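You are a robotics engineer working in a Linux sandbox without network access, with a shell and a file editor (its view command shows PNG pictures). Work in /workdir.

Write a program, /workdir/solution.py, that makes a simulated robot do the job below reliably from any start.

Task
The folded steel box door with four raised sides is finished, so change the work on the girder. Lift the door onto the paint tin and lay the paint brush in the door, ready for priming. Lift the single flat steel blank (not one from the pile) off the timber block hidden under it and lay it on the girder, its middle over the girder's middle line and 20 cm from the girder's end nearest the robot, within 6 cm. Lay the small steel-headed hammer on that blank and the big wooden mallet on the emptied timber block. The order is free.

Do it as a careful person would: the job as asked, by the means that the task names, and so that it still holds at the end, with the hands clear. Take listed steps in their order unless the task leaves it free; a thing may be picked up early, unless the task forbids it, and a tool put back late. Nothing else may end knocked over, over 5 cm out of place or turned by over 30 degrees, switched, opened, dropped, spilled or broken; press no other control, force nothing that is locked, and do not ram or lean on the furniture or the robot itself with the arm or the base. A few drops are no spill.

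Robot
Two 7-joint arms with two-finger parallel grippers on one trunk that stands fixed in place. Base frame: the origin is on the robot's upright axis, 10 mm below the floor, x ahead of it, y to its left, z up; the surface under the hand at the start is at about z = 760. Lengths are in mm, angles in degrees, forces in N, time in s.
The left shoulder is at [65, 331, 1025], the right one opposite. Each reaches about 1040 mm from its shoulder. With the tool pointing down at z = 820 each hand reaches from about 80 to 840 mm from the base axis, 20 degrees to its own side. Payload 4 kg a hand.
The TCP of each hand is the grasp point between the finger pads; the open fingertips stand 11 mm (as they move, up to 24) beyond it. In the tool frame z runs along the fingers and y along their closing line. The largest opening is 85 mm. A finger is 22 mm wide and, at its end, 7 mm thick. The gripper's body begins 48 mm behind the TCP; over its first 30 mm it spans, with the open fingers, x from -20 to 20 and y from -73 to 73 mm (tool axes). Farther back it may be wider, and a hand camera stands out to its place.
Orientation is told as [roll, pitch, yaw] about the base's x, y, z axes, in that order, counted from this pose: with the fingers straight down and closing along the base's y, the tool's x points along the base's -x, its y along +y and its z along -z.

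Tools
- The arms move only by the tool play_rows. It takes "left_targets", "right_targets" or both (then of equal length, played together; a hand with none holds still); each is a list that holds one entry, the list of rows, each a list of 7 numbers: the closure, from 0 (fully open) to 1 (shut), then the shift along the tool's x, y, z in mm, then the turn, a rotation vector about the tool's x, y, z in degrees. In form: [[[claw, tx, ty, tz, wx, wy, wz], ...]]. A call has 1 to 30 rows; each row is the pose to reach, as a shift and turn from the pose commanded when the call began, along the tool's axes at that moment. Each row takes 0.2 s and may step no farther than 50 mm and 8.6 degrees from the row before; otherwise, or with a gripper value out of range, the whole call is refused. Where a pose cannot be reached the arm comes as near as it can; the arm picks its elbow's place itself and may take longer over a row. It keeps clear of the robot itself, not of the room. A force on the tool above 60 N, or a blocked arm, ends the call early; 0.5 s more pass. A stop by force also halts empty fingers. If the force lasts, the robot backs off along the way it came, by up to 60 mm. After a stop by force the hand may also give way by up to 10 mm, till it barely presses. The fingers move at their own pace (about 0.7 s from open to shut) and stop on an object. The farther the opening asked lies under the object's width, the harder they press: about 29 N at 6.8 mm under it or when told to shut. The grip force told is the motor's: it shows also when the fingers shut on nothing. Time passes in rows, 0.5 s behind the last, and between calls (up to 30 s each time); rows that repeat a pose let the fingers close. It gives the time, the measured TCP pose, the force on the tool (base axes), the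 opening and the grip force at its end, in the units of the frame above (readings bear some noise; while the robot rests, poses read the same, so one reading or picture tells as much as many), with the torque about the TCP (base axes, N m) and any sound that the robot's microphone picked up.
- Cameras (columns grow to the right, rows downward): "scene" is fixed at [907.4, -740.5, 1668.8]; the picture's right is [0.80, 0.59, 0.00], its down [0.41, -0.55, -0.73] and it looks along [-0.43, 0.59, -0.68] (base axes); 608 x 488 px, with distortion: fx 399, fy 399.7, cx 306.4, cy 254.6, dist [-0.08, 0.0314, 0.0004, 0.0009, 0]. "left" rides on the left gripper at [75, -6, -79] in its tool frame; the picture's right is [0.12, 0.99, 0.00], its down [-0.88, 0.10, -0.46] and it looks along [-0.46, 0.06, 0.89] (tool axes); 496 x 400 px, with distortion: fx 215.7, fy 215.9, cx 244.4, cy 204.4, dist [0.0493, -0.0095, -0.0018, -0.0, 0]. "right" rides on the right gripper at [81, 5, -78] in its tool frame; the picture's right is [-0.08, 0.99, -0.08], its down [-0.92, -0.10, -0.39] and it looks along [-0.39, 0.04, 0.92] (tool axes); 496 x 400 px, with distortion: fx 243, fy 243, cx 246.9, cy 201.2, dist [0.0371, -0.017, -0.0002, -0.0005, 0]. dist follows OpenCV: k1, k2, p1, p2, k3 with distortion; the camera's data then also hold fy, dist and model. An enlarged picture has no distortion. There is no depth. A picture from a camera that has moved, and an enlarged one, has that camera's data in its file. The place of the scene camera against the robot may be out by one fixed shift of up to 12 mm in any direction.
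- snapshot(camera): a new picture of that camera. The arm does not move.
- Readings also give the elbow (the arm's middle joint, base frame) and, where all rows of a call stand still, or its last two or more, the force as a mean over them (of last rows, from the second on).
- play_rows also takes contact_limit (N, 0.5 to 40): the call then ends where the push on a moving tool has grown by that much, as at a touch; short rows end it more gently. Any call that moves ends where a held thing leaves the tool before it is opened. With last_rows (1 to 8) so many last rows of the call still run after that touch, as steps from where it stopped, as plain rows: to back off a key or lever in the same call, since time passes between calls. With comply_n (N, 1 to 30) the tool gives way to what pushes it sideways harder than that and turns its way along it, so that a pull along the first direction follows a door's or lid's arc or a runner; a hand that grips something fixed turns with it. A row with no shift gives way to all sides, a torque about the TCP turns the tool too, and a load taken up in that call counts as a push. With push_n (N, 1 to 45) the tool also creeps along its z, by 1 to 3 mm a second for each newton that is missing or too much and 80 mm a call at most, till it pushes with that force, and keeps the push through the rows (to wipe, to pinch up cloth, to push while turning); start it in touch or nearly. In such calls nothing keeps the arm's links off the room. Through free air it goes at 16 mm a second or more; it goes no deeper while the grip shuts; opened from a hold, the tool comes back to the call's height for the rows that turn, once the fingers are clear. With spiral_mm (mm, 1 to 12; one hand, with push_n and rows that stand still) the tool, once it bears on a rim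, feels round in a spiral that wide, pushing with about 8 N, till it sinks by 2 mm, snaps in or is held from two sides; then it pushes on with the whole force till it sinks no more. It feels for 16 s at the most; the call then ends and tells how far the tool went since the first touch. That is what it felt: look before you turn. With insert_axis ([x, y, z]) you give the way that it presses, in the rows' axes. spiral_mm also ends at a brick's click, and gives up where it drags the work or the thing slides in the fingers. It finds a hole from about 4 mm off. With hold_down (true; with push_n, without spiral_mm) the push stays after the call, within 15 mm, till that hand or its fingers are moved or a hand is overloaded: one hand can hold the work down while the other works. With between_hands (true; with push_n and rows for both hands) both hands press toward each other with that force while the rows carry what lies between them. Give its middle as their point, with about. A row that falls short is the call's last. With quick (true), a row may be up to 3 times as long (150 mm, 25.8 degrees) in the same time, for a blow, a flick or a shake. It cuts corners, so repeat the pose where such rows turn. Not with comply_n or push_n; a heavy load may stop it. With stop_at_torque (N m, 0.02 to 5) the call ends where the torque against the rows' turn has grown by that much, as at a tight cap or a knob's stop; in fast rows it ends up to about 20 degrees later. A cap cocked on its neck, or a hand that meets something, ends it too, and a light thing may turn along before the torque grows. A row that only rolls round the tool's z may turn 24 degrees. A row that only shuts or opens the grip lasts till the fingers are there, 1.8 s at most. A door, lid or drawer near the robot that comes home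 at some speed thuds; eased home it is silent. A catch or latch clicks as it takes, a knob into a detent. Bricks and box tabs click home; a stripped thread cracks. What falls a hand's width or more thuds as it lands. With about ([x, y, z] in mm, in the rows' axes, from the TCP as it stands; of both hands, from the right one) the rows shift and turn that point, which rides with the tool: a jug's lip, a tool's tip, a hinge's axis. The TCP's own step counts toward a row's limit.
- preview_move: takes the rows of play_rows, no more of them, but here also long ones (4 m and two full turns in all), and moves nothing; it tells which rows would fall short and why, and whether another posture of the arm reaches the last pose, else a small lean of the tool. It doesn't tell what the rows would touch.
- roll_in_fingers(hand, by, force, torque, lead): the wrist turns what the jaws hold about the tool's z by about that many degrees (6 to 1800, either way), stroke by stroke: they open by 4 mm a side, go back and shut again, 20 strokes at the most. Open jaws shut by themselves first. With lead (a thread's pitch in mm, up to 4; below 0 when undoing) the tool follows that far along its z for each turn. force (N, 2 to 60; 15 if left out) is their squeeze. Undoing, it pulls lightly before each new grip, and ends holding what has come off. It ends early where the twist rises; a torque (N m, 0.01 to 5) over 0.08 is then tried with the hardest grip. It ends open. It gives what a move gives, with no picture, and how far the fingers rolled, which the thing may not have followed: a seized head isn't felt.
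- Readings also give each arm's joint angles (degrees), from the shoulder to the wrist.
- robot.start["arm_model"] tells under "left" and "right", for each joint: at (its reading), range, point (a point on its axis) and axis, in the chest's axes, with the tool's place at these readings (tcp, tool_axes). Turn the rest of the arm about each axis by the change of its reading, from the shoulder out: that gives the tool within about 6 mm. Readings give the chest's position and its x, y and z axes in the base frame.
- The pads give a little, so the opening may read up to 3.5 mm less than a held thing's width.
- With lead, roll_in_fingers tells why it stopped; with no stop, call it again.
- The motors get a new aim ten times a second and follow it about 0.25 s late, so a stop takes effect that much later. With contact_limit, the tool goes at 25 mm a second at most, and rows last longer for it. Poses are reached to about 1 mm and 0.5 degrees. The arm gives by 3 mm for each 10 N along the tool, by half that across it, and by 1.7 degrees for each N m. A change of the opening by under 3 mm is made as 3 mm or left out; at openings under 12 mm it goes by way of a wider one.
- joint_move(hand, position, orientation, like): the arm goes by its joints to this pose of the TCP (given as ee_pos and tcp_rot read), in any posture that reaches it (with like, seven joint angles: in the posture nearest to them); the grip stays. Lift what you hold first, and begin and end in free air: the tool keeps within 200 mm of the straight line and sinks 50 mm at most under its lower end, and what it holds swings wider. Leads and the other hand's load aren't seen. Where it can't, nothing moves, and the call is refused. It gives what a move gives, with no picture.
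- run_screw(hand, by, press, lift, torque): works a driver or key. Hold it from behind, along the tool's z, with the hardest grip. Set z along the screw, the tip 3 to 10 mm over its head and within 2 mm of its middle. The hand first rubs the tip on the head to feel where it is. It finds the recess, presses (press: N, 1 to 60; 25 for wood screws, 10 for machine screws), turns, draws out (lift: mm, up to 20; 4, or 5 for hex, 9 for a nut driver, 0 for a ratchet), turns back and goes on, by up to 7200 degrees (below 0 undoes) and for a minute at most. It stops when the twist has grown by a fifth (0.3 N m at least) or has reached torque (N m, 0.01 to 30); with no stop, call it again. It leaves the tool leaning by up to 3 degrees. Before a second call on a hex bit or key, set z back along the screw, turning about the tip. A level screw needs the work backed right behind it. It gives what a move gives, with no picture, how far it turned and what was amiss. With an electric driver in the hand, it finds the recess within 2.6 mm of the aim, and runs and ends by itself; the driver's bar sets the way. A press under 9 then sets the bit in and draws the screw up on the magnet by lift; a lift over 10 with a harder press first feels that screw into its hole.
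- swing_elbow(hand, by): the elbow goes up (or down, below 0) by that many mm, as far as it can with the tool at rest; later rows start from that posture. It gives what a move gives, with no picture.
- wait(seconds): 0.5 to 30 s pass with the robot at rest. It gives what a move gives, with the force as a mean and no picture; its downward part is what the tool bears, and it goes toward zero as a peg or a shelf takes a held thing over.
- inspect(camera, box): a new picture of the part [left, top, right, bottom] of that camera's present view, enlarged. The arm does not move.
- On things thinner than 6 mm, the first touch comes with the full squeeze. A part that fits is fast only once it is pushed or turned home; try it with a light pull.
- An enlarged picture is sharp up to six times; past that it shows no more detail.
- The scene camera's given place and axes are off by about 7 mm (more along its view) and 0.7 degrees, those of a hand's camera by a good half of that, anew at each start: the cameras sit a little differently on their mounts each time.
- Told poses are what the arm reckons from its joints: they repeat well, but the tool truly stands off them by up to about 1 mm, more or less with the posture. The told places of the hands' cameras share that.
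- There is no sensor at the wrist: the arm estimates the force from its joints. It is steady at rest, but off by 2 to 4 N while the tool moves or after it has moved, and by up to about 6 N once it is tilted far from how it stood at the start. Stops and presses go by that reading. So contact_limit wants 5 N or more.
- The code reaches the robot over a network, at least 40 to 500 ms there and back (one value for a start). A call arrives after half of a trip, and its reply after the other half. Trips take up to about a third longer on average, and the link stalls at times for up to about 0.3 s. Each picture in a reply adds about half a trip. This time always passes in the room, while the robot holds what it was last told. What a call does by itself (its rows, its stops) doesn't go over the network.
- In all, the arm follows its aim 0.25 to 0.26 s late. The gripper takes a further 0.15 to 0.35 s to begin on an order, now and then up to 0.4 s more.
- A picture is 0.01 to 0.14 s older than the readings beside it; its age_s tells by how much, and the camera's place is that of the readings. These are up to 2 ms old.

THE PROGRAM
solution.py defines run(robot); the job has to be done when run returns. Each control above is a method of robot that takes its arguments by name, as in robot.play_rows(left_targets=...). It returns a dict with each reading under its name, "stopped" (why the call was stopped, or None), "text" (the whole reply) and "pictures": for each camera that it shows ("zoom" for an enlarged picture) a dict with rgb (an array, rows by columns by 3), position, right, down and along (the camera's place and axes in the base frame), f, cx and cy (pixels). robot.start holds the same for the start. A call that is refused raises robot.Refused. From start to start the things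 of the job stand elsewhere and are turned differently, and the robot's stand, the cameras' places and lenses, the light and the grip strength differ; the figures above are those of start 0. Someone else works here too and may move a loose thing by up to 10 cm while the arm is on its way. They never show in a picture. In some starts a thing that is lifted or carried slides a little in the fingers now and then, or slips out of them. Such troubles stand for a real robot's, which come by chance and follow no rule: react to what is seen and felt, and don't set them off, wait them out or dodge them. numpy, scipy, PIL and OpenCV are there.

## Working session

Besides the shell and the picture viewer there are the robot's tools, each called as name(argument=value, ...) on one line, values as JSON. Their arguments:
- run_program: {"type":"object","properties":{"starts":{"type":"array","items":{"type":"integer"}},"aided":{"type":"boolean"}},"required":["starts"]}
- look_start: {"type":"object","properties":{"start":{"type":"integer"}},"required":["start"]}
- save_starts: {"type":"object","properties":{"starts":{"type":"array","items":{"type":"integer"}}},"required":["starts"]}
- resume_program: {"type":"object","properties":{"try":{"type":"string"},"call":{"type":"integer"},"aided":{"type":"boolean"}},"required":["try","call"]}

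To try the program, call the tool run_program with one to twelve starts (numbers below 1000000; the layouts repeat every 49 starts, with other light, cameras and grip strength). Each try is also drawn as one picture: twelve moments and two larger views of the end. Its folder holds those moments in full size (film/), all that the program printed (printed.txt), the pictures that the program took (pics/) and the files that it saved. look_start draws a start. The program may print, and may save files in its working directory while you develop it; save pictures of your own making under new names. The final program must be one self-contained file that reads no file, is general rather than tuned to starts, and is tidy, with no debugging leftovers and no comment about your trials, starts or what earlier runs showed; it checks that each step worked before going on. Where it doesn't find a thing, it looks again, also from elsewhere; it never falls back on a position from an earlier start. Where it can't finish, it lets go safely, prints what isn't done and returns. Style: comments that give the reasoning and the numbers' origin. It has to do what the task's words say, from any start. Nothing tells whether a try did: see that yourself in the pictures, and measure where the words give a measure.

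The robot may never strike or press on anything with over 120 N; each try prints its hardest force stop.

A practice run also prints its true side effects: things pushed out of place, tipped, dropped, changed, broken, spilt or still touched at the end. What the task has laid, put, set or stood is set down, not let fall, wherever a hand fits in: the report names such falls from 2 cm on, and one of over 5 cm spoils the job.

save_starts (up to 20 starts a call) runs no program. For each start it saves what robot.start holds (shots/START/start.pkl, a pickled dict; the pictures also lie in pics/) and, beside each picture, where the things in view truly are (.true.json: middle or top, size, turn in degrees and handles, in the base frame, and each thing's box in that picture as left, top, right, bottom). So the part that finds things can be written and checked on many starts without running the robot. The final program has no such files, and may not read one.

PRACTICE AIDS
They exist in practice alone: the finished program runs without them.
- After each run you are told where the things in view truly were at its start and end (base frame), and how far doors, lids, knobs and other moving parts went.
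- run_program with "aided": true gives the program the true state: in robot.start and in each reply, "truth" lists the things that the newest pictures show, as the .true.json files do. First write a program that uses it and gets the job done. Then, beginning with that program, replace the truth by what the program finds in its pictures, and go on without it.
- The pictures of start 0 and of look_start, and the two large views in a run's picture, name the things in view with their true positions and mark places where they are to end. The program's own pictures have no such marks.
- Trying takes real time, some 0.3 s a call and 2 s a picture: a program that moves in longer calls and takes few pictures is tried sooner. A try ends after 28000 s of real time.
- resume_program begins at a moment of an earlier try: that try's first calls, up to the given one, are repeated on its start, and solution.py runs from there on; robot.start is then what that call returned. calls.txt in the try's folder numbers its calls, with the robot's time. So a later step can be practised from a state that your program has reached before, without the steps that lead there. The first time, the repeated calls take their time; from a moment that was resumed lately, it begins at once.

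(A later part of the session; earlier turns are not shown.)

```bash
cd /workdir; ls; ls dev src; cat src/p1_base.py
```

```text
dev
pics
runs
shots
solution.py
src
start0
v
dev:
cam.py
e1.py
e2.py
e3.py
k0.py
lib0.py
off.py
reach1.py
sheet.py
show.py
t1.py
t2.py
t3.py
t4.py
tab.py

src:
p1_base.py
p2_plan.py
"""Change the work on the girder: door onto the paint tin, brush into the door, blank onto the
girder, hammer onto the blank, mallet onto the timber block.

Door and blank weigh about 10 N each and can only be taken by a rim, 14 cm or more from their
middle. That lever prises a single gripper open, so both are carried with two hands. The tools are
carried with one. Everything is found by matching outlines in the hand cameras' pictures, every
grip is chosen by checking reach and clearance along the whole way, and every step ends with a look.

Units: mm, degrees, N. Poses are 4 x 4 matrices in the base frame. A thing's own frame lies under its
middle, on the surface that bears it, with x along its length (toward the head of a tool).
"""
import itertools
from collections import namedtuple

import cv2
import numpy as np
from scipy.optimize import least_squares
from scipy.spatial.transform import Rotation

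HANDS = ("left", "right")
SIDE = {"left": 1, "right": -1}
X, Y, Z = np.eye(3)

# ---------------------------------------------------------------- the things, as measured
DOOR = (169.0, 138.5)          # half length and half width of the door's floor
RIM = 46.0                     # height of its sides
FLAP = 58.0                    # a side with its hem, still flat on the blank
CHAMFER = 27.0                 # cut off each outer corner of such a flap
GIRDER_WIDTH = 133.0
BLOCK = (115.0, 60.0)          # half length and half width of the timber block
TRESTLE = 177.0                # girder and block are equally high
TIN_RADIUS, TIN_HEIGHT = 75.0, 158.0
BLANK_FROM_END = 200.0         # asked for by the task, within 60 mm

# Tools. half_widths: (x, half width, height of that outline) from tail to head. grip: where the
# fingers take it, as near the centre of mass as the head allows. balls: (x, y, z, radius) covering it.
Tool = namedtuple("Tool", "half_widths grip mass_at balls")
TOOLS = {
    "brush": Tool(
        half_widths=[(-110, 4, 9), (-104, 11, 9), (-90, 15, 9), (-70, 14, 9), (-35, 11, 9), (-22, 12, 9),
                     (-5, 20, 10), (15, 24, 12), (53, 25, 12), (110, 25, 10)],
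        grip=-32, mass_at=10,
        balls=[(x, 0, 9, 16) for x in (-95, -65, -35)] + [(x, y, 9, 15) for x in (5, 35, 65, 97) for y in (-12, 12)]),
    "hammer": Tool(
        half_widths=[(-137, 10, 11), (-125, 12.5, 11), (-40, 13, 11), (40, 12, 12), (100, 9, 12), (112, 9, 13),
                     (113, 41, 13), (136, 41, 13)],
        grip=82, mass_at=88,
        balls=[(x, 0, 12, 14) for x in range(-125, 126, 25)] + [(124, y, 13, 15) for y in (-30, 30)]),
    "mallet": Tool(
        half_widths=[(-178, 6, 16), (-168, 13, 16), (-140, 14.5, 18), (0, 13, 30), (87, 11, 38), (88, 70, 42),
                     (130, 74, 42), (172, 70, 42), (173, 11, 45), (182, 11, 45)],
        grip=64, mass_at=100,
        balls=[(x, 0, 30 + 0.088 * x, 16) for x in range(-165, 80, 30)] + [(130, y, 42, 46) for y in (-40, 0, 40)]),
}


def blank_outline():
    """The cross-shaped outline of the flat blank, as a closed polygon."""
    a, b = DOOR
    corner = [(a + FLAP, b - CHAMFER), (a + FLAP - CHAMFER, b), (a, b), (a, b + FLAP - CHAMFER), (a - CHAMFER, b + FLAP)]
    half = corner + [(-x, y) for x, y in corner[::-1]]
    return np.array(half + [(-x, -y) for x, y in half])


class Setback(Exception):
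    """A step did not go as planned; the message says what was seen or felt."""


# ---------------------------------------------------------------- poses
def shift(x=0.0, y=0.0, z=0.0):
    """Pure translations; the arguments may be arrays."""
    offset = np.stack(np.broadcast_arrays(x, y, z), -1)
    T = np.tile(np.eye(4), offset.shape[:-1] + (1, 1))
    T[..., :3, 3] = offset
    return T


def spin(axis, degrees):
    """Pure rotations about a unit axis; the angle may be an array."""
    angle = np.radians(np.asarray(degrees, float))[..., None, None]
    K = np.zeros((4, 4))
    K[:3, :3] = np.cross(np.eye(3), axis)
    return np.eye(4) + np.sin(angle) * K + (1 - np.cos(angle)) * (K @ K)


def lying(x, y, z, yaw):
    return shift(x, y, z) @ spin(Z, yaw)


def yaw_of(T):
    return np.degrees(np.arctan2(T[..., 1, 0], T[..., 0, 0]))


def wrapped(degrees):
    return (degrees + 180) % 360 - 180


def carried(T, points):
    """Points (n, 3) given in the frames T (..., 4, 4), as (..., n, 3) in the base frame."""
    return np.asarray(points, float) @ np.swapaxes(T[..., :3, :3], -1, -2) + T[..., None, :3, 3]


def seen_from(T, other):
    return np.linalg.inv(T) @ other


def between(A, B, share):
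    """The pose that lies this share of the straight way from A to B."""
    turn = Rotation.from_matrix(A[:3, :3].T @ B[:3, :3]).as_rotvec()
    T = shift(*(A[:3, 3] + share * (B[:3, 3] - A[:3, 3])))
    T[:3, :3] = A[:3, :3] @ Rotation.from_rotvec(share * turn).as_matrix()
    return T


def distance(A, B):
    """How far apart two poses are, as (mm, degrees)."""
    turn = Rotation.from_matrix(A[:3, :3].T @ B[:3, :3]).magnitude()
    return np.linalg.norm(A[:3, 3] - B[:3, 3]), np.degrees(turn)


DOWN = np.diag([-1.0, 1.0, -1.0, 1.0])     # the tool at roll = pitch = yaw = 0


def pointing(yaw, lean, camera_ahead=False):
    """The tool pointing down, its tip swung toward the heading `yaw` by `lean`; it closes across that heading."""
    return spin(Z, yaw) @ spin(Y, -np.asarray(lean)) @ DOWN @ spin(Z, 180.0 * np.asarray(camera_ahead))


def combinations(*choices):
    """Every combination of the given values, as one array for each argument."""
    return [grid.ravel() for grid in np.meshgrid(*choices, indexing="ij")]


def inside(polygon, points):
    """Signed distance of points (..., 2) from a polygon's outline, positive within."""
    a, edge = polygon, np.roll(polygon, -1, 0) - polygon
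    to = points[..., None, :] - a
    along = np.clip((to * edge).sum(-1) / (edge * edge).sum(-1), 0, 1)
    gap = np.linalg.norm(to - along[..., None] * edge, axis=-1).min(-1)
    straddles = (to[..., 1] < 0) != (to[..., 1] < edge[:, 1])
    ahead = (to[..., 0] * edge[:, 1] - to[..., 1] * edge[:, 0]) * edge[:, 1] < 0
    return np.where((straddles & ahead).sum(-1) % 2, gap, -gap)


# ---------------------------------------------------------------- obstacles
# An upright prism: a rectangle of half sizes `half` about the origin of `frame`, grown by `radius`,
# between the heights `low` and `high` of that frame.
Solid = namedtuple("Solid", "frame half radius low high")

# The robot's mast and the two arm bases, each with 20 mm to spare since the arm halts short of them.
OWN_BODY = [Solid(shift(), (0, 0), 50, 0, 1800)] + [Solid(shift(60, y), (0, 0), 70, 0, 1090) for y in (330, -330)]


def solids_of(name, T):
    """The prisms that cover a thing at the pose T."""
    a, b = DOOR
    if name == "door":
        return ([Solid(T @ shift(0, s * b), (a, 1), 0, 0, RIM) for s in (1, -1)]
                + [Solid(T @ shift(s * a), (1, b), 0, 0, RIM) for s in (1, -1)])
    if name == "door floor":
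        return [Solid(T, DOOR, 0, 0, 1)]
    if name == "blank":
        return [Solid(T, (a + FLAP - 12, b - 12), 12, 0, 1), Solid(T, (a - 12, b + FLAP - 12), 12, 0, 1)]
    if name == "girder":      # its frame lies under its near end
        return [Solid(T @ shift(800), (800, GIRDER_WIDTH / 2), 0, 0, TRESTLE)]
    if name == "block":
        return [Solid(T, BLOCK, 0, 0, TRESTLE)]
    if name == "tin":         # 6 mm more for its bail
        return [Solid(T, (0, 0), TIN_RADIUS + 6, 0, TIN_HEIGHT)]
    if name == "mallet":
        return [Solid(T @ shift(130), (42, 72), 0, 0, 84), Solid(T @ shift(-45), (120, 0), 14, 0, 48)]
    if name == "hammer":
        return [Solid(T @ shift(124), (0, 30), 13, 0, 26), Solid(T, (125, 0), 13, 0, 25)]
    return [Solid(T, (95, 10), 15, 0, 17)]


def clearance(points, radii, solids):
    """Least gap between balls at points (..., n, 3) and the solids, as (...)."""
    least = np.full(points.shape[:-2], 999.0)
    for solid in solids:
        local = (points - solid.frame[:3, 3]) @ solid.frame[:3, :3]
        dx, dy = np.abs(local[..., 0]) - solid.half[0], np.abs(local[..., 1]) - solid.half[1]
        side = np.hypot(np.maximum(dx, 0), np.maximum(dy, 0)) + np.minimum(np.maximum(dx, dy), 0) - solid.radius
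        over = np.maximum(local[..., 2] - solid.high, solid.low - local[..., 2])
        gap = np.hypot(np.maximum(side, 0), np.maximum(over, 0)) + np.minimum(np.maximum(side, over), 0)
        least = np.minimum(least, (gap - radii).min(-1))
    return least


def hand_balls(opening):
    """(x, y, z, radius) in the tool frame: first the two finger tips, then links, body, camera and wrist."""
    g = opening / 2
    pairs = [(0, g + 5, 11, 12), (0, g + 9, -10, 14), (0, 0.55 * g + 24, -32, 20), (0, 0.24 * g + 43, -60, 22),
             (62, 25, -160, 26)]
    middle = [(0, 0, -70, 24), (0, 0, -105, 41), (-36, 0, -111, 25), (84, 0, -102, 28), (55, 0, -118, 18),
              (0, 0, -150, 46), (0, 0, -200, 46), (0, 0, -250, 46), (0, 0, -310, 56)]
    return np.array([(x, s * y, z, r) for x, y, z, r in pairs for s in (1, -1)] + middle, float)


def balls_clearance(T, balls, solids):
    balls = np.asarray(balls, float)
    return clearance(carried(T, balls[:, :3]), balls[:, 3], solids)


# ---------------------------------------------------------------- the arms' reach
# Link lengths from robot.start["arm_model"]. Its 12 mm side offsets are left out: these postures only
# rank the choices and seed joint_move, and the robot's own preview has the last word.
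UPPER_ARM, FOREARM, WRIST_TO_TCP = 420.8, 314.4, 309.5
SHOULDER = {"left": np.array([60.0, 330.0, 1025.0]), "right": np.array([60.0, -330.0, 1025.0])}
JOINT_SIGNS = {"left": np.array([-1, 1, 1, 1, 1, 1, 1]), "right": np.array([1, 1, -1, 1, -1, 1, -1])}
FOLDED, STRETCHED = 245.0, 735.0           # shoulder to wrist, with the elbow at its two stops


def arm_posture(hand, T, swivel):
    """Joint angles for the tool poses T, the elbow swung out of the upright by `swivel`.

    Also gives wrist and elbow, from the shoulder. Joint 6 is taken positive."""
    wrist = T[..., :3, 3] - WRIST_TO_TCP * T[..., :3, 2] - SHOULDER[hand]
    span = np.linalg.norm(wrist, axis=-1, keepdims=True)
    toward = wrist / span
    foot = np.clip((span ** 2 + UPPER_ARM ** 2 - FOREARM ** 2) / (2 * span), -UPPER_ARM + 1, UPPER_ARM - 1)
    up = Z - toward * toward[..., 2:]
    up /= np.linalg.norm(up, axis=-1, keepdims=True)
    out = np.cos(np.radians(swivel)) * up + np.sin(np.radians(swivel)) * np.cross(toward, up)
    elbow = foot * toward + np.sqrt(UPPER_ARM ** 2 - foot ** 2) * out

    def bearing(v):
        flat = np.hypot(v[..., 0], v[..., 1])
        return np.degrees(np.arctan2(v[..., 1], v[..., 0])), np.degrees(np.arctan2(flat, v[..., 2]))

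    q1, q2 = bearing(elbow)
    leans_back = (elbow[..., :2] * wrist[..., :2]).sum(-1) < 0
    q1, q2 = wrapped(q1 + 180 * leans_back), np.where(leans_back, -q2, q2)
    upper = (spin(Z, q1) @ spin(Y, q2))[..., :3, :3]
    q3, q4 = bearing(((wrist - elbow)[..., None, :] @ upper)[..., 0, :])
    fore = upper @ (spin(Z, q3) @ spin(Y, q4))[..., :3, :3]
    rest = np.swapaxes(fore, -1, -2) @ T[..., :3, :3] * [-1, -1, 1]
    q5, q6 = bearing(rest[..., :, 2])
    q7 = np.degrees(np.arctan2(rest[..., 2, 1], -rest[..., 2, 0]))
    return np.stack([q1, q2, q3, q4, q5, q6, q7], -1) * JOINT_SIGNS[hand], wrist, elbow


def arm_room(hand, ways, swivels=(0, -30, 30)):
    """How much room the arm has left along each way (n, steps, 4, 4), and the posture to begin it in.

    Room is in mm of reach or of gap to the robot's own body; a degree of a joint's range counts as 3 mm."""
    best, posture = np.full(len(ways), -np.inf), np.zeros((len(ways), 7))
    own = balls_clearance(ways, hand_balls(40)[8:], OWN_BODY).min(-1)
    others = [body for body in OWN_BODY if body.frame[1, 3] * SIDE[hand] <= 0]
    for swivel in swivels:
        q, wrist, elbow = arm_posture(hand, ways, swivel)
        span = np.linalg.norm(wrist, axis=-1)
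        links = SHOULDER[hand] + np.stack([0.6 * elbow, elbow, (elbow + wrist) / 2], -2)
        room = np.min([STRETCHED - span, span - FOLDED, 3 * (117 - q[..., 5]), clearance(links, 50, others)], (0, 2))
        room = np.minimum(room, own)
        for flipped in (0, 1):      # the wrist has two ways to the same pose
            q_way = q * [1, 1, 1, 1, 1, 1 - 2 * flipped, 1] + np.array([0, 0, 0, 0, 180, 0, 180]) * flipped
            q_way = np.unwrap(wrapped(q_way), period=360, axis=1)
            turning = 3 * (175 - np.abs(q_way[..., [0, 4, 6]]).max((1, 2)))
            # An upright elbow is preferred, and a wrist whose rolling joints stay far from their stops.
            total = np.minimum(room, turning) - 0.1 * abs(swivel) + 0.01 * turning
            better = total > best
            best[better], posture[better] = total[better], q_way[better, 0]
    return best, posture


def gap_room(ways, balls, solids):
    """The least gap to the solids along each way, on the scale of arm_room. The things' places are known to a few
    mm, so a mm of gap is worth two of reach; the balls stand about 3 mm proud of what they cover."""
    return 6 + 2 * balls_clearance(ways, balls, solids).min(-1)


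def unease(room):
    """The cost of having only this much room: negligible from 50 mm on, steep below 10."""
    return 60 * np.exp(-np.maximum(room, -150) / 14)
```

```bash
cd /workdir; cat src/p2_plan.py; cat dev/off.py; cat dev/tab.py dev/cam.py dev/lib0.py
```

```text
# ---------------------------------------------------------------- planning the carries
# One hand's share of a carry. grip: the tool's pose in the thing's frame. approach: poses from free air
# into the grip. retreat: the way out again, in the thing's frame. posture: joint angles to begin in.
Hold = namedtuple("Hold", "grip approach retreat posture")
# way: the thing's poses from where it lies to where it is set down. goal: where it is to end.
Carry = namedtuple("Carry", "cost room holds way goal")

SHEET_OPENING = 34.0       # fingers apart round a sheet: 15 mm a side for errors of sight
SHEET_LIFT = 45.0          # clears girder, block and tin even with a droop of 5 degrees
TOOL_OPENING = 70.0        # 22 mm a side round a handle
FINGER_TIP, FINGER_HALF_WIDTH = 24.0, 11.0


def obstacles(things, *without):
    """The solids of all known things but those named."""
    names = [name for name in things if name not in without]
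    floor = solids_of("door floor", things["door"]) if "door" in names and "door floor" not in without else []
    return floor + [solid for name in names for solid in solids_of(name, things[name])]


def level_way(start, goal, lift, bulge=0.0, steps=4):
    """Up by `lift`, across while turning (bowed away from the robot by `bulge`) and down onto the goal."""
    share = np.linspace(0, 1, steps + 1)
    place = start[:3, 3] + share[:, None] * (goal[:3, 3] - start[:3, 3])
    yaw = yaw_of(start) + share * wrapped(yaw_of(goal) - yaw_of(start))
    height = max(start[2, 3], goal[2, 3]) + lift
    across = lying(place[:, 0] + bulge * np.sin(np.pi * share), place[:, 1], height, yaw)
    return np.concatenate([start[None], across, goal[None]])


def tip_below_tcp(lean):
    lean = np.radians(np.abs(lean))
    return FINGER_TIP * np.cos(lean) + FINGER_HALF_WIDTH * np.sin(lean)


def door_grips(hand):
    """Pinches from above on this hand's long side of the door, and their places along that side.

    Leaning the tool lengthens the arm's reach. The hand's body then comes down toward the rim behind the
    fingers, so a leaning pinch sits higher, and beyond 45 degrees only where the body is past the door's end."""
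    along, lean, ahead = combinations(np.arange(-135, 136, 15.0), (-15, 0, 15, 25, 35, 45, 55), (False, True))
    height = np.maximum(5 + tip_below_tcp(lean), np.interp(lean, (35, 45), (30, 36)))
    to_end = DOOR[0] + along
    over_end_rim = height - RIM + (to_end * np.cos(np.radians(lean)) - 20) / np.sin(np.radians(np.maximum(lean, 1)))
    usable = (over_end_rim > 4) & (ahead | (lean <= 25)) & ((lean <= 45) | (to_end <= 65))
    grips = shift(along, SIDE[hand] * (DOOR[1] - 0.5), height) @ pointing(0, lean, ahead)
    return grips[usable], along[usable], lean[usable]


def plan_door(door, goal, things):
    """Two pinches that bring the door from where it lies to the goal.

    The left arm cannot reach every place of the tin. Then the door is set down on the tin short of the goal,
    toward the left shoulder, and the right hand draws it the rest of the way."""
    toward_left = (SHOULDER["left"] - goal[:3, 3]) * [1, 1, 0]
    toward_left /= np.linalg.norm(toward_left)
    solids = obstacles(things, "door")
    best = None
    for short in (0, 25, 50, 75, 100, 125, 150):
        way = level_way(door, shift(*(short * toward_left)) @ goal, SHEET_LIFT)
        rated = {}
        for hand in HANDS:
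            grips, along, lean = door_grips(hand)
            # In and out along the fingers, a little back toward the robot so that the reach does not grow.
            above = shift(-45, 0, 25) @ grips @ shift(z=-75)
            clear = grips @ shift(z=-75)
            end = goal if hand == "right" else way[-1]
            poses = [door @ above, door @ clear, *(T @ grips for T in way), end @ grips, end @ clear]
            poses = np.stack(poses, 1)
            room, posture = arm_room(hand, poses)
            room = np.minimum(room, gap_room(poses, hand_balls(SHEET_OPENING), solids))
            rated[hand] = unease(room) + 0.12 * np.abs(lean), room, along, grips, poses, posture
        # The weight hangs best on the line between the hands; 40 mm off it asks 5 N of each grip.
        off_line = np.abs(rated["left"][2][:, None] + rated["right"][2]) / 2
        cost = rated["left"][0][:, None] + rated["right"][0] + 0.006 * off_line ** 2 + 0.5 * short
        picks = dict(zip(HANDS, np.unravel_index(cost.argmin(), cost.shape)))
        if best is None or cost.min() < best.cost:
            holds = {}
            for hand, i in picks.items():
                grips, poses, posture = rated[hand][3:]
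                holds[hand] = Hold(grips[i], [*poses[i, :3]], [grips[i] @ shift(z=-75)], posture[i])
            best = Carry(cost.min(), min(rated[hand][1][i] for hand, i in picks.items()), holds, way, goal)
        if best.cost < 0.5 * (short + 25):
            break
    return best


def blank_grips(hand):
    """Level grips on this hand's side of the blank, each with its way out, in the blank's frame."""
    s, outline = SIDE[hand], blank_outline()
    x, y, heading = combinations(np.r_[-170:-90:10, -90:151:30], np.arange(115, 190, 10.0), np.arange(-20, 101, 10.0))
    # The fingers close along the upright, and the camera is on the side away from the sheet.
    grips = shift(x, s * y, 0.5) @ spin(Z, -s * heading) @ spin(Y, 90) @ spin(Z, 90 * s)
    pad = [(u, 0, w) for u in (-11, 11) for w in (-10, 22)]
    fingers = [(u, 0, w) for u in (-20, 20) for w in (-40, -20)] + pad
    corners = np.array([(-46, -200), (-55, -130), (-55, -92), (-38, -78), (-20, -76), (-20, -48), (20, -48),
                        (20, -76), (105, -76), (105, -125)], float)
    body = [(u, 0, w) for a, b in zip(corners, corners[1:]) for u, w in np.linspace(a, b, 4)]

    def depth(T, points):
        return inside(outline, carried(T, points)[..., :2])

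    grips = grips[(depth(grips, pad).min(-1) > 1) & (depth(grips, body).max(-1) < -8)]
    pairs = []
    for bearing in (-35, 0, 35, 70):        # out along the fingers, or askew
        step = -(spin(Z, -s * bearing) @ grips)[:, :3, 2]
        way_out = shift(*np.moveaxis(step[:, None] * np.arange(10, 131, 10.0)[:, None], -1, 0)) @ grips[:, None]
        free = depth(way_out, fingers).max(-1) < -13
        first = free.argmax(-1)
        grazes = np.logical_or.accumulate(depth(way_out, body).max(-1) > -7, 1)
        rows = np.arange(len(grips))
        pairs.append(np.stack([grips, way_out[rows, first]], 1)[free.any(-1) & ~grazes[rows, first]])
    return np.concatenate(pairs)


class BlankPlanner:
    """Plans the blank's carry. Girder, block and door leave little room for level hands, so they mostly take the
    two near corners. What does not depend on the door is worked out once, so that many places of the door can be
    weighed against the room they leave."""

    HOVER = shift(z=110)
    LIFT = 95.0             # a level hand reaches 69 mm below its fingers, and passes over block and girder

    def __init__(self, things):
        self.start = things["blank"]
        self.solids = obstacles(things, "blank", "door")
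        self.balls = hand_balls(SHEET_OPENING)
        # Of the 60 mm allowed, up to 33 are spent on room for the hands; the rest is kept for errors.
        dx, dy, yaw = combinations((-28, -14, 0, 14, 28), (-16, 0, 16), np.arange(-30, 41, 7.5))
        self.goals = things["girder"] @ lying(BLANK_FROM_END + dx, dy, TRESTLE, yaw)
        self.goal_cost = 0.012 * dx ** 2 + 0.03 * dy ** 2 + 0.15 * np.abs(yaw)
        self.grips, self.lever, self.gap, self.reach = {}, {}, {}, {}
        for hand in HANDS:
            grips = blank_grips(hand)
            gap, reach = self.room_at(hand, self.start, grips, (0, -30, 30))
            # A hand 20 mm nearer the middle takes about 1 N off what each grip holds against the sheet's lever.
            lever = 0.3 * np.maximum(-grips[:, 0, 0, 3], 0)
            keep = np.argsort(unease(np.minimum(gap, reach)))
            keep = keep[:max(60, (np.minimum(gap, reach) > 12).sum())]
            at_goals = np.array([self.room_at(hand, goal, grips[keep], (0,)) for goal in self.goals])
            self.grips[hand], self.lever[hand] = grips[keep], lever[keep]
            self.gap[hand] = np.minimum(gap[keep], at_goals[:, 0])
            self.reach[hand] = np.minimum(reach[keep], at_goals[:, 1])

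    def room_at(self, hand, blank, grips, swivels):
        """Room to the obstacles, and the arm's room, for these grips and their ways out."""
        poses = blank @ grips
        return gap_room(poses, self.balls, self.solids), arm_room(hand, poses, swivels)[0]

    def plan(self, door):
        """The best carry with the door at this pose."""
        door_solids = [Solid(door, DOOR, 0, 0, RIM)]
        outline = blank_outline()
        rim = [(*p, 0, 0) for a, b in zip(outline, np.roll(outline, -1, 0)) for p in np.linspace(a, b, 6)[:-1]]
        sheet_room = gap_room(self.goals[:, None], rim, door_solids)
        cost = {}
        for hand in HANDS:
            gap = self.gap[hand]
            if hand == "right":
                gap = np.minimum(gap, [gap_room(goal @ self.grips[hand], self.balls, door_solids) for goal in self.goals])
            cost[hand] = unease(np.minimum(gap, self.reach[hand])) + self.lever[hand]
        fixed = self.goal_cost + unease(sheet_room)
        at_least = fixed + cost["left"].min(1) + cost["right"].min(1)
        best = None
        for g, bulge in itertools.product(np.argsort(at_least)[:15], (0, 60, 120)):
            if best is not None and at_least[g] + 0.05 * bulge > best.cost:
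                continue
            way = level_way(self.start, self.goals[g], self.LIFT, bulge, 6)
            total, least, holds = fixed[g] + 0.05 * bulge, sheet_room[g], {}
            for hand in HANDS:
                few = np.argsort(cost[hand][g])[:30]
                grip, out = self.grips[hand][few, 0], self.grips[hand][few, 1]
                poses = np.stack([way[0] @ self.HOVER @ out, way[0] @ out, *(T @ grip for T in way),
                                  way[-1] @ out, way[-1] @ self.HOVER @ out], 1)
                room, posture = arm_room(hand, poses)
                room = np.minimum(room, gap_room(poses, self.balls, door_solids + self.solids))
                price = unease(room) + self.lever[hand][few]
                i = price.argmin()
                total, least = total + price[i], min(least, room[i])
                holds[hand] = Hold(grip[i], [*poses[i, :3]], [out[i], self.HOVER @ out[i]], posture[i])
            if best is None or total < best.cost:
                best = Carry(total, least, holds, way, self.goals[g])
        return best


def door_goals(things):
    """Poses of the door on the tin, and what each costs. Its turn is free. It is set off the tin's middle, away
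    from the girder, only for room, and by no more than half the lid's radius."""
    tin, along = things["tin"], yaw_of(things["girder"])
    yaw, off = combinations(np.arange(-48, 25, 8.0), (0, 18, 36))
    goals = lying(*tin[:3, 3], along) @ lying(0, -off, TIN_HEIGHT, yaw)
    return goals, 0.1 * np.abs(yaw) + 0.035 * off ** 2


def choose_door_carry(things):
    """The door's carry that is easiest together with the blank's carry after it."""
    planner = BlankPlanner(things) if "blank" in things else None
    goals, costs = door_goals(things)
    best, best_cost = None, np.inf
    floor = planner.plan(shift(z=-1000)).cost if planner else 0
    for i in np.argsort(costs):
        if costs[i] + floor > best_cost:
            break
        carry = plan_door(things["door"], goals[i], things)
        if costs[i] + carry.cost + floor > best_cost:
            continue
        total = costs[i] + carry.cost + (planner.plan(goals[i]).cost if planner else 0)
        if total < best_cost:
            best, best_cost = carry, total
    return best
import sys,time; sys.path.insert(0,'dev')
import glob
for f in sorted(glob.glob('src/p[12]*.py')): exec(open(f).read())
from tab import truth
np.set_printoptions(precision=0,suppress=True,linewidth=200)
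def things_of(d):
    z=d['steel girder']['foot_top_z'][0]; th={}
    for k,n,dz,dy in(('door','folded box door',177,90),('blank','sheet metal blank',177,90),('block','timber block',0,90),('girder','steel girder',0,90),('tin','paint tin',0,0),('brush','paint brush',0,0),('hammer','ball-pein hammer',0,0),('mallet','wooden mallet',0,0)):
        th[k]=lying(*d[n]['centre'][:2],z+dz,d[n]['yaw']+dy)
    th['girder']=th['door']@shift(-170,0,-177)
    return th
def gd(T): return np.r_[T[:2,3],np.degrees(np.arctan2(T[1,2],T[0,2]))]
if __name__=='__main__':
  for s in [int(a) for a in sys.argv[1:]] or range(49):
    th=things_of(truth(s)); t=time.time()
    c=choose_door_carry(th); t1=time.time()-t
    th['door']=c.goal; b=BlankPlanner(th).plan(c.goal)
    g=seen_from(th['girder'],b.goal)
    print(s,'%.0fs door c%.0f r%.0f yaw%.0f off%.0f short%.0f'%(t1,c.cost,c.room,yaw_of(c.goal)-yaw_of(th['girder']),np.linalg.norm((c.goal-th['tin'])[:2,3]),distance(c.goal,c.way[-1])[0]),*[np.r_[h.grip[0,3],np.degrees(np.arcsin(h.grip[0,2]))] for h in c.holds.values()],
      '| blank c%.0f r%.0f'%(b.cost,b.room),np.r_[g[:2,3],yaw_of(g)],*[gd(h.grip) for h in b.holds.values()],flush=True)
import json,pickle,numpy as np
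def truth(s):
    d={}
    for c in ['scene','left','right']:
        for t in json.load(open(f'shots/{s}/pics/000_{c}.true.json'))['things']:
            d.setdefault(t['name'],t)
    return d
if __name__=='__main__':
  names=['folded box door','sheet metal blank','timber block','steel girder','paint tin','paint brush','ball-pein hammer','wooden mallet']
  alln=set()
  for s in range(49):
    d=truth(s); alln|=set(d)
    o=f'{s:2d} '
    for n in names:
        t=d.get(n)
        if t is None: o+=' --- |'; continue
        o+='%4d %4d %4d|'%(t['centre'][0],t['centre'][1],t['yaw'])
    print(o, d['steel girder']['foot_top_z'])
  print(alln)
  for n in names:
    print(n,set((tuple(truth(s)[n]['size']),truth(s)[n]['tilt']) for s in range(49) if n in truth(s)))
import numpy as np, cv2, json, pickle
def load(png):
    d=json.load(open(png[:-4]+'.json')); d={k:(np.array(v) if isinstance(v,list) else v) for k,v in d.items()}
    d['rgb']=cv2.imread(png)[...,::-1].copy(); return d
def project(c,P):
    Q=np.asarray(P,float)-c['position']; z=Q@c['along']; x=Q@c['right']/z; y=Q@c['down']/z
    if 'dist' in c:
        k1,k2,p1,p2,k3=c['dist']; r=x*x+y*y; f=1+r*(k1+r*(k2+r*k3))
        x,y=x*f+2*p1*x*y+p2*(r+2*x*x), y*f+p1*(r+2*y*y)+2*p2*x*y
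    return np.stack([c['f']*x+c['cx'],c.get('fy',c['f'])*y+c['cy']],-1)
def rect(c,o,yaw,hx,hy,s):
    a=np.radians(yaw); ex=np.array([np.cos(a),np.sin(a),0]); ey=np.array([-np.sin(a),np.cos(a),0])
    u=np.arange(-hx,hx+1e-6,s); v=np.arange(-hy,hy+1e-6,s)
    P=np.array(o)+u[:,None,None]*ex+v[None,:,None]*ey
    m=project(c,P).astype(np.float32)
    return cv2.remap(c['rgb'],m[...,0],m[...,1],cv2.INTER_CUBIC)
import numpy as np, cv2, pickle
from scipy.spatial.transform import Rotation as Rot
np.set_printoptions(precision=1, suppress=True, linewidth=160)
R0 = np.diag([-1.0, 1.0, -1.0])
def rot_of(rpy): return Rot.from_euler('xyz', rpy, degrees=True).as_matrix() @ R0
def rpy_of(R): return Rot.from_matrix(R @ R0).as_euler('xyz', degrees=True)
def rv(axis, deg):
    a=np.asarray(axis,float); return Rot.from_rotvec(a/np.linalg.norm(a)*np.radians(deg)).as_matrix()
def Rz(d): return rv([0,0,1],d)
def unit(v):
    v=np.asarray(v,float); return v/np.linalg.norm(v)
def frame(z,y):
    z=unit(z); y=np.asarray(y,float); y=unit(y-z*(y@z)); return np.c_[np.cross(y,z),y,z]
SH={'left':np.array([60,330,1025.]),'right':np.array([60,-330,1025.])}
def wdist(h,p,R): return np.linalg.norm(p-R[:,2]*309.5-SH[h])
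class Bot:
    def __init__(s, robot):
        s.r=robot; s.last=robot.start; s.truth={}
        s.take(robot.start)
        s.claw={h:(0.0 if s.last[h+'_grip_width']>80 else 1.0) for h in('left','right')}
    def take(s,rep):
        if 'left_ee_pos' in rep: s.last=rep
        for t in rep.get('truth',[]) or []: s.truth[t['name']]=t
        for k in rep:
            if 'reach' in k: print(k,rep[k])
        return rep
    def pose(s,h): return np.array(s.last[h+'_ee_pos'],float), rot_of(s.last[h+'_tcp_rot'])
    def show(s,tag,hs=('left','right')):
        for h in hs:
            l=s.last
            print(f"{tag} t={l['t']} {h[0]} p={l[h+'_ee_pos']} r={l[h+'_tcp_rot']} F={l[h+'_wrist_force']} T={l[h+'_ft_torque']} w={l[h+'_grip_width']} g={l[h+'_finger_force']} q={[int(x) for x in l[h+'_joint angles']]}")
    def go(s, goals, claw=None, step=40, astep=7, hold=0, **kw):
        n=1
        for h,(p,R) in goals.items():
            p0,Ra=s.pose(h)
            n=max(n,int(np.ceil(np.linalg.norm(np.array(p)-p0)/step)),int(np.ceil(np.degrees(Rot.from_matrix(Ra.T@R).magnitude())/astep)))
        paths={}
        for h,(p,R) in goals.items():
            p0,Ra=s.pose(h); w=Rot.from_matrix(Ra.T@R).as_rotvec()
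            paths[h]=[(p0+(np.array(p)-p0)*k/n, Ra@Rot.from_rotvec(w*k/n).as_matrix()) for k in list(range(1,n+1))+[n]*hold]
            if claw is not None: s.claw[h]=claw
        return s.play(paths,**kw)
    def play(s,paths,**kw):
        n=len(next(iter(paths.values())))
        for i in range(0,n,30):
            a={}
            for h,pa in paths.items():
                p0,Ra=s.pose(h)
                a[h+'_targets']=[[[float(s.claw[h])]+[float(x) for x in Ra.T@(p-p0)]+[float(x) for x in np.degrees(Rot.from_matrix(Ra.T@R).as_rotvec())] for p,R in pa[i:i+30]]]
            rep=s.take(s.r.play_rows(**a,**kw))
            if rep['stopped']: print('STOP',rep['stopped']); break
        return rep
    def grip(s,h,c):
        hs=[h] if isinstance(h,str) else h
        return s.go({k:s.pose(k) for k in hs},claw=c,hold=2)
    def jm(s,h,p,R,like=None):
        kw={} if like is None else {'like':[float(x) for x in like]}
        return s.take(s.r.joint_move(hand=h,position=[float(x) for x in p],orientation=[float(x) for x in rpy_of(R)],**kw))
    def snap(s,c): return s.take(s.r.snapshot(camera=c))
    def tr(s,n):
        t=s.truth[n]; return n[-5:],t['centre'],t['yaw'],t['tilt'],t['foot_top_z']
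```

```bash
cd /workdir; cat dev/e3.py; ls runs; ls runs/* | head -40; cat shots/0/pics/000_right.json; echo; cat shots/0/pics/000_right.true.json | head -120
```

```text
def hz(a,side):
    z=np.array([np.cos(np.radians(a)),np.sin(np.radians(a)),0]); return frame(z,[0,0,side])
def run(robot):
    b=Bot(robot)
    B=b.truth['sheet metal blank']
    c=np.array(B['centre']); yaw=B['yaw']+90; G=Rz(yaw)
    Rs={'left':hz(yaw-25,1),'right':hz(yaw+15,-1)}
    e={'left':c+G@[-169,165,0],'right':c+G@[-169,-162,0]}
    at=lambda d,dz=0:{h:(e[h]+Rs[h][:,2]*d+[0,0,dz],Rs[h]) for h in e}
    for h in e:
        b.jm(h,*at(-40,120)[h])
    b.go(at(-40),claw=0.7); b.show('pre')
    b.snap('scene'); b.snap('left'); b.snap('right')
    for d in (20,45,62):
        b.go(at(d),step=10,contact_limit=8); b.show(f'in{d}')
        b.grip(['left','right'],1)
        b.go(at(d,120),step=6); b.show('up')
        b.snap('left'); b.snap('right'); b.take(robot.inspect(camera='scene',box=[300,80,560,280])); print(b.tr('sheet metal blank'))
        b.go(at(d),step=6)
        b.grip(['left','right'],0.7)
    b.go(at(-40))
004_start0
005_start1
005_start2
005_start3
005_start4
006_start4
runs/004_start0:
calls.txt
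film
film.png
pics
printed.txt
solution.py

runs/005_start1:
calls.txt
film
film.png
pics
printed.txt
solution.py

runs/005_start2:
calls.txt
film
film.png
pics
printed.txt
solution.py

runs/005_start3:
calls.txt
film
film.png
pics
printed.txt
solution.py

runs/005_start4:
calls.txt
film
film.png
pics
printed.txt
solution.py

{"position": [294.3, -6.4, 1184.6], "right": [0.0754, 0.9942, 0.0773], "down": [0.9167, -0.0997, 0.3869], "along": [0.3924, 0.0417, -0.9189], "f": 243.0, "cx": 246.9, "cy": 201.2, "fy": 243.0, "dist": [0.0371, -0.017, -0.0002, -0.0005, 0], "model": "radial", "age_s": 0.028}
{"time_s": 0.0, "things": [{"name": "folded box door", "centre": [687.0, 143.0, 937.0], "size": [277.0, 338.0, 1.0], "yaw": -87.0, "tilt": 0, "foot_top_z": [936.0, 938.0], "box": [250, 287, 448, 404]}, {"name": "paint tin", "centre": [786.0, -303.0, 838.0], "size": [150.0, 150.0, 158.0], "yaw": 175.0, "tilt": 0, "foot_top_z": [759.0, 917.0], "box": [102, 314, 156, 405]}, {"name": "paint brush", "centre": [317.0, 219.0, 768.0], "size": [220.0, 51.0, 17.0], "yaw": -92.0, "tilt": 0, "foot_top_z": [759.0, 776.0], "handles": [[320.0, 283.0, 767.0]], "box": [297, 80, 436, 120]}, {"name": "sheet metal blank", "centre": [567.0, 517.0, 937.0], "size": [277.0, 338.0, 1.0], "yaw": -87.0, "tilt": 0, "foot_top_z": [936.0, 938.0], "box": [494, 326, 502, 351]}, {"name": "steel girder", "centre": [1321.0, 179.0, 848.0], "size": [133.0, 1600.0, 177.0], "yaw": -87.0, "tilt": 0, "foot_top_z": [759.0, 936.0], "box": [282, 221, 401, 281]}, {"name": "ball-pein hammer", "centre": [446.0, -400.0, 771.0], "size": [276.0, 85.0, 26.0], "yaw": 103.0, "tilt": 1, "foot_top_z": [757.0, 785.0], "box": [-9, 161, 91, 222]}, {"name": "wooden mallet", "centre": [353.0, 553.0, 791.0], "size": [360.0, 145.0, 84.0], "yaw":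 -104.0, "tilt": 5, "foot_top_z": [734.0, 849.0], "box": [460, 40, 502, 140]}, {"name": "timber block", "centre": [567.0, 517.0, 848.0], "size": [120.0, 230.0, 177.0], "yaw": -87.0, "tilt": 0, "foot_top_z": [759.0, 936.0], "box": [455, 162, 502, 277]}, {"name": "lock end hem of the folded box door", "centre": [519.0, 134.0, 977.0], "moves": "turns", "axis": [-0.05, 1.0, 0.0], "pivot": [518.0, 134.0, 983.0], "now": 172.0, "shut_open": [0.0, 90.0], "box": [262, 280, 479, 317]}, {"name": "lock end flange of the folded box door", "centre": [518.0, 134.0, 960.0], "moves": "turns", "axis": [-0.05, 1.0, 0.0], "pivot": [518.0, 134.0, 937.0], "now": 90.0, "shut_open": [0.0, 90.0], "box": [246, 254, 479, 316]}, {"name": "right side hem of the folded box door", "centre": [694.0, 5.0, 977.0], "moves": "turns", "axis": [-1.0, -0.05, 0.0], "pivot": [694.0, 4.0, 983.0], "now": 172.0, "shut_open": [0.0, 90.0], "box": [250, 324, 266, 404]}, {"name": "lock end hem of the seventh blank", "centre": [347.0, 506.0, 937.0], "moves": "turns", "axis": [-0.05, 1.0, 0.0], "pivot": [353.0, 506.0, 937.0], "now": 0.0, "shut_open": [0.0, 90.0]}, {"name": "lock end flange of the seventh blank", "centre": [376.0, 508.0, 937.0], "moves": "turns", "axis": [-0.05, 1.0, 0.0], "pivot": [399.0, 509.0, 937.0], "now": 0.0, "shut_open": [0.0, 90.0]}, {"name": "right side flange of the folded box door", "centre": [694.0, 4.0, 960.0], "moves": "turns", "axis": [-1.0, -0.05, 0.0], "pivot": [694.0, 4.0, 937.0], "now": 90.0, "shut_open": [0.0, 90.0], "box": [246, 289, 266, 402]}, {"name": "right side hem of the seventh blank", "centre": [577.0, 327.0, 937.0], "moves": "turns", "axis": [-1.0, -0.05, 0.0], "pivot": [577.0, 333.0, 937.0], "now": 0.0, "shut_open": [0.0, 90.0], "box": [483, 216, 502, 287]}, {"name": "right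 side flange of the seventh blank", "centre": [576.0, 356.0, 937.0], "moves": "turns", "axis": [-1.0, -0.05, 0.0], "pivot": [575.0, 379.0, 937.0], "now": 0.0, "shut_open": [0.0, 90.0], "box": [473, 245, 502, 346]}]}
```

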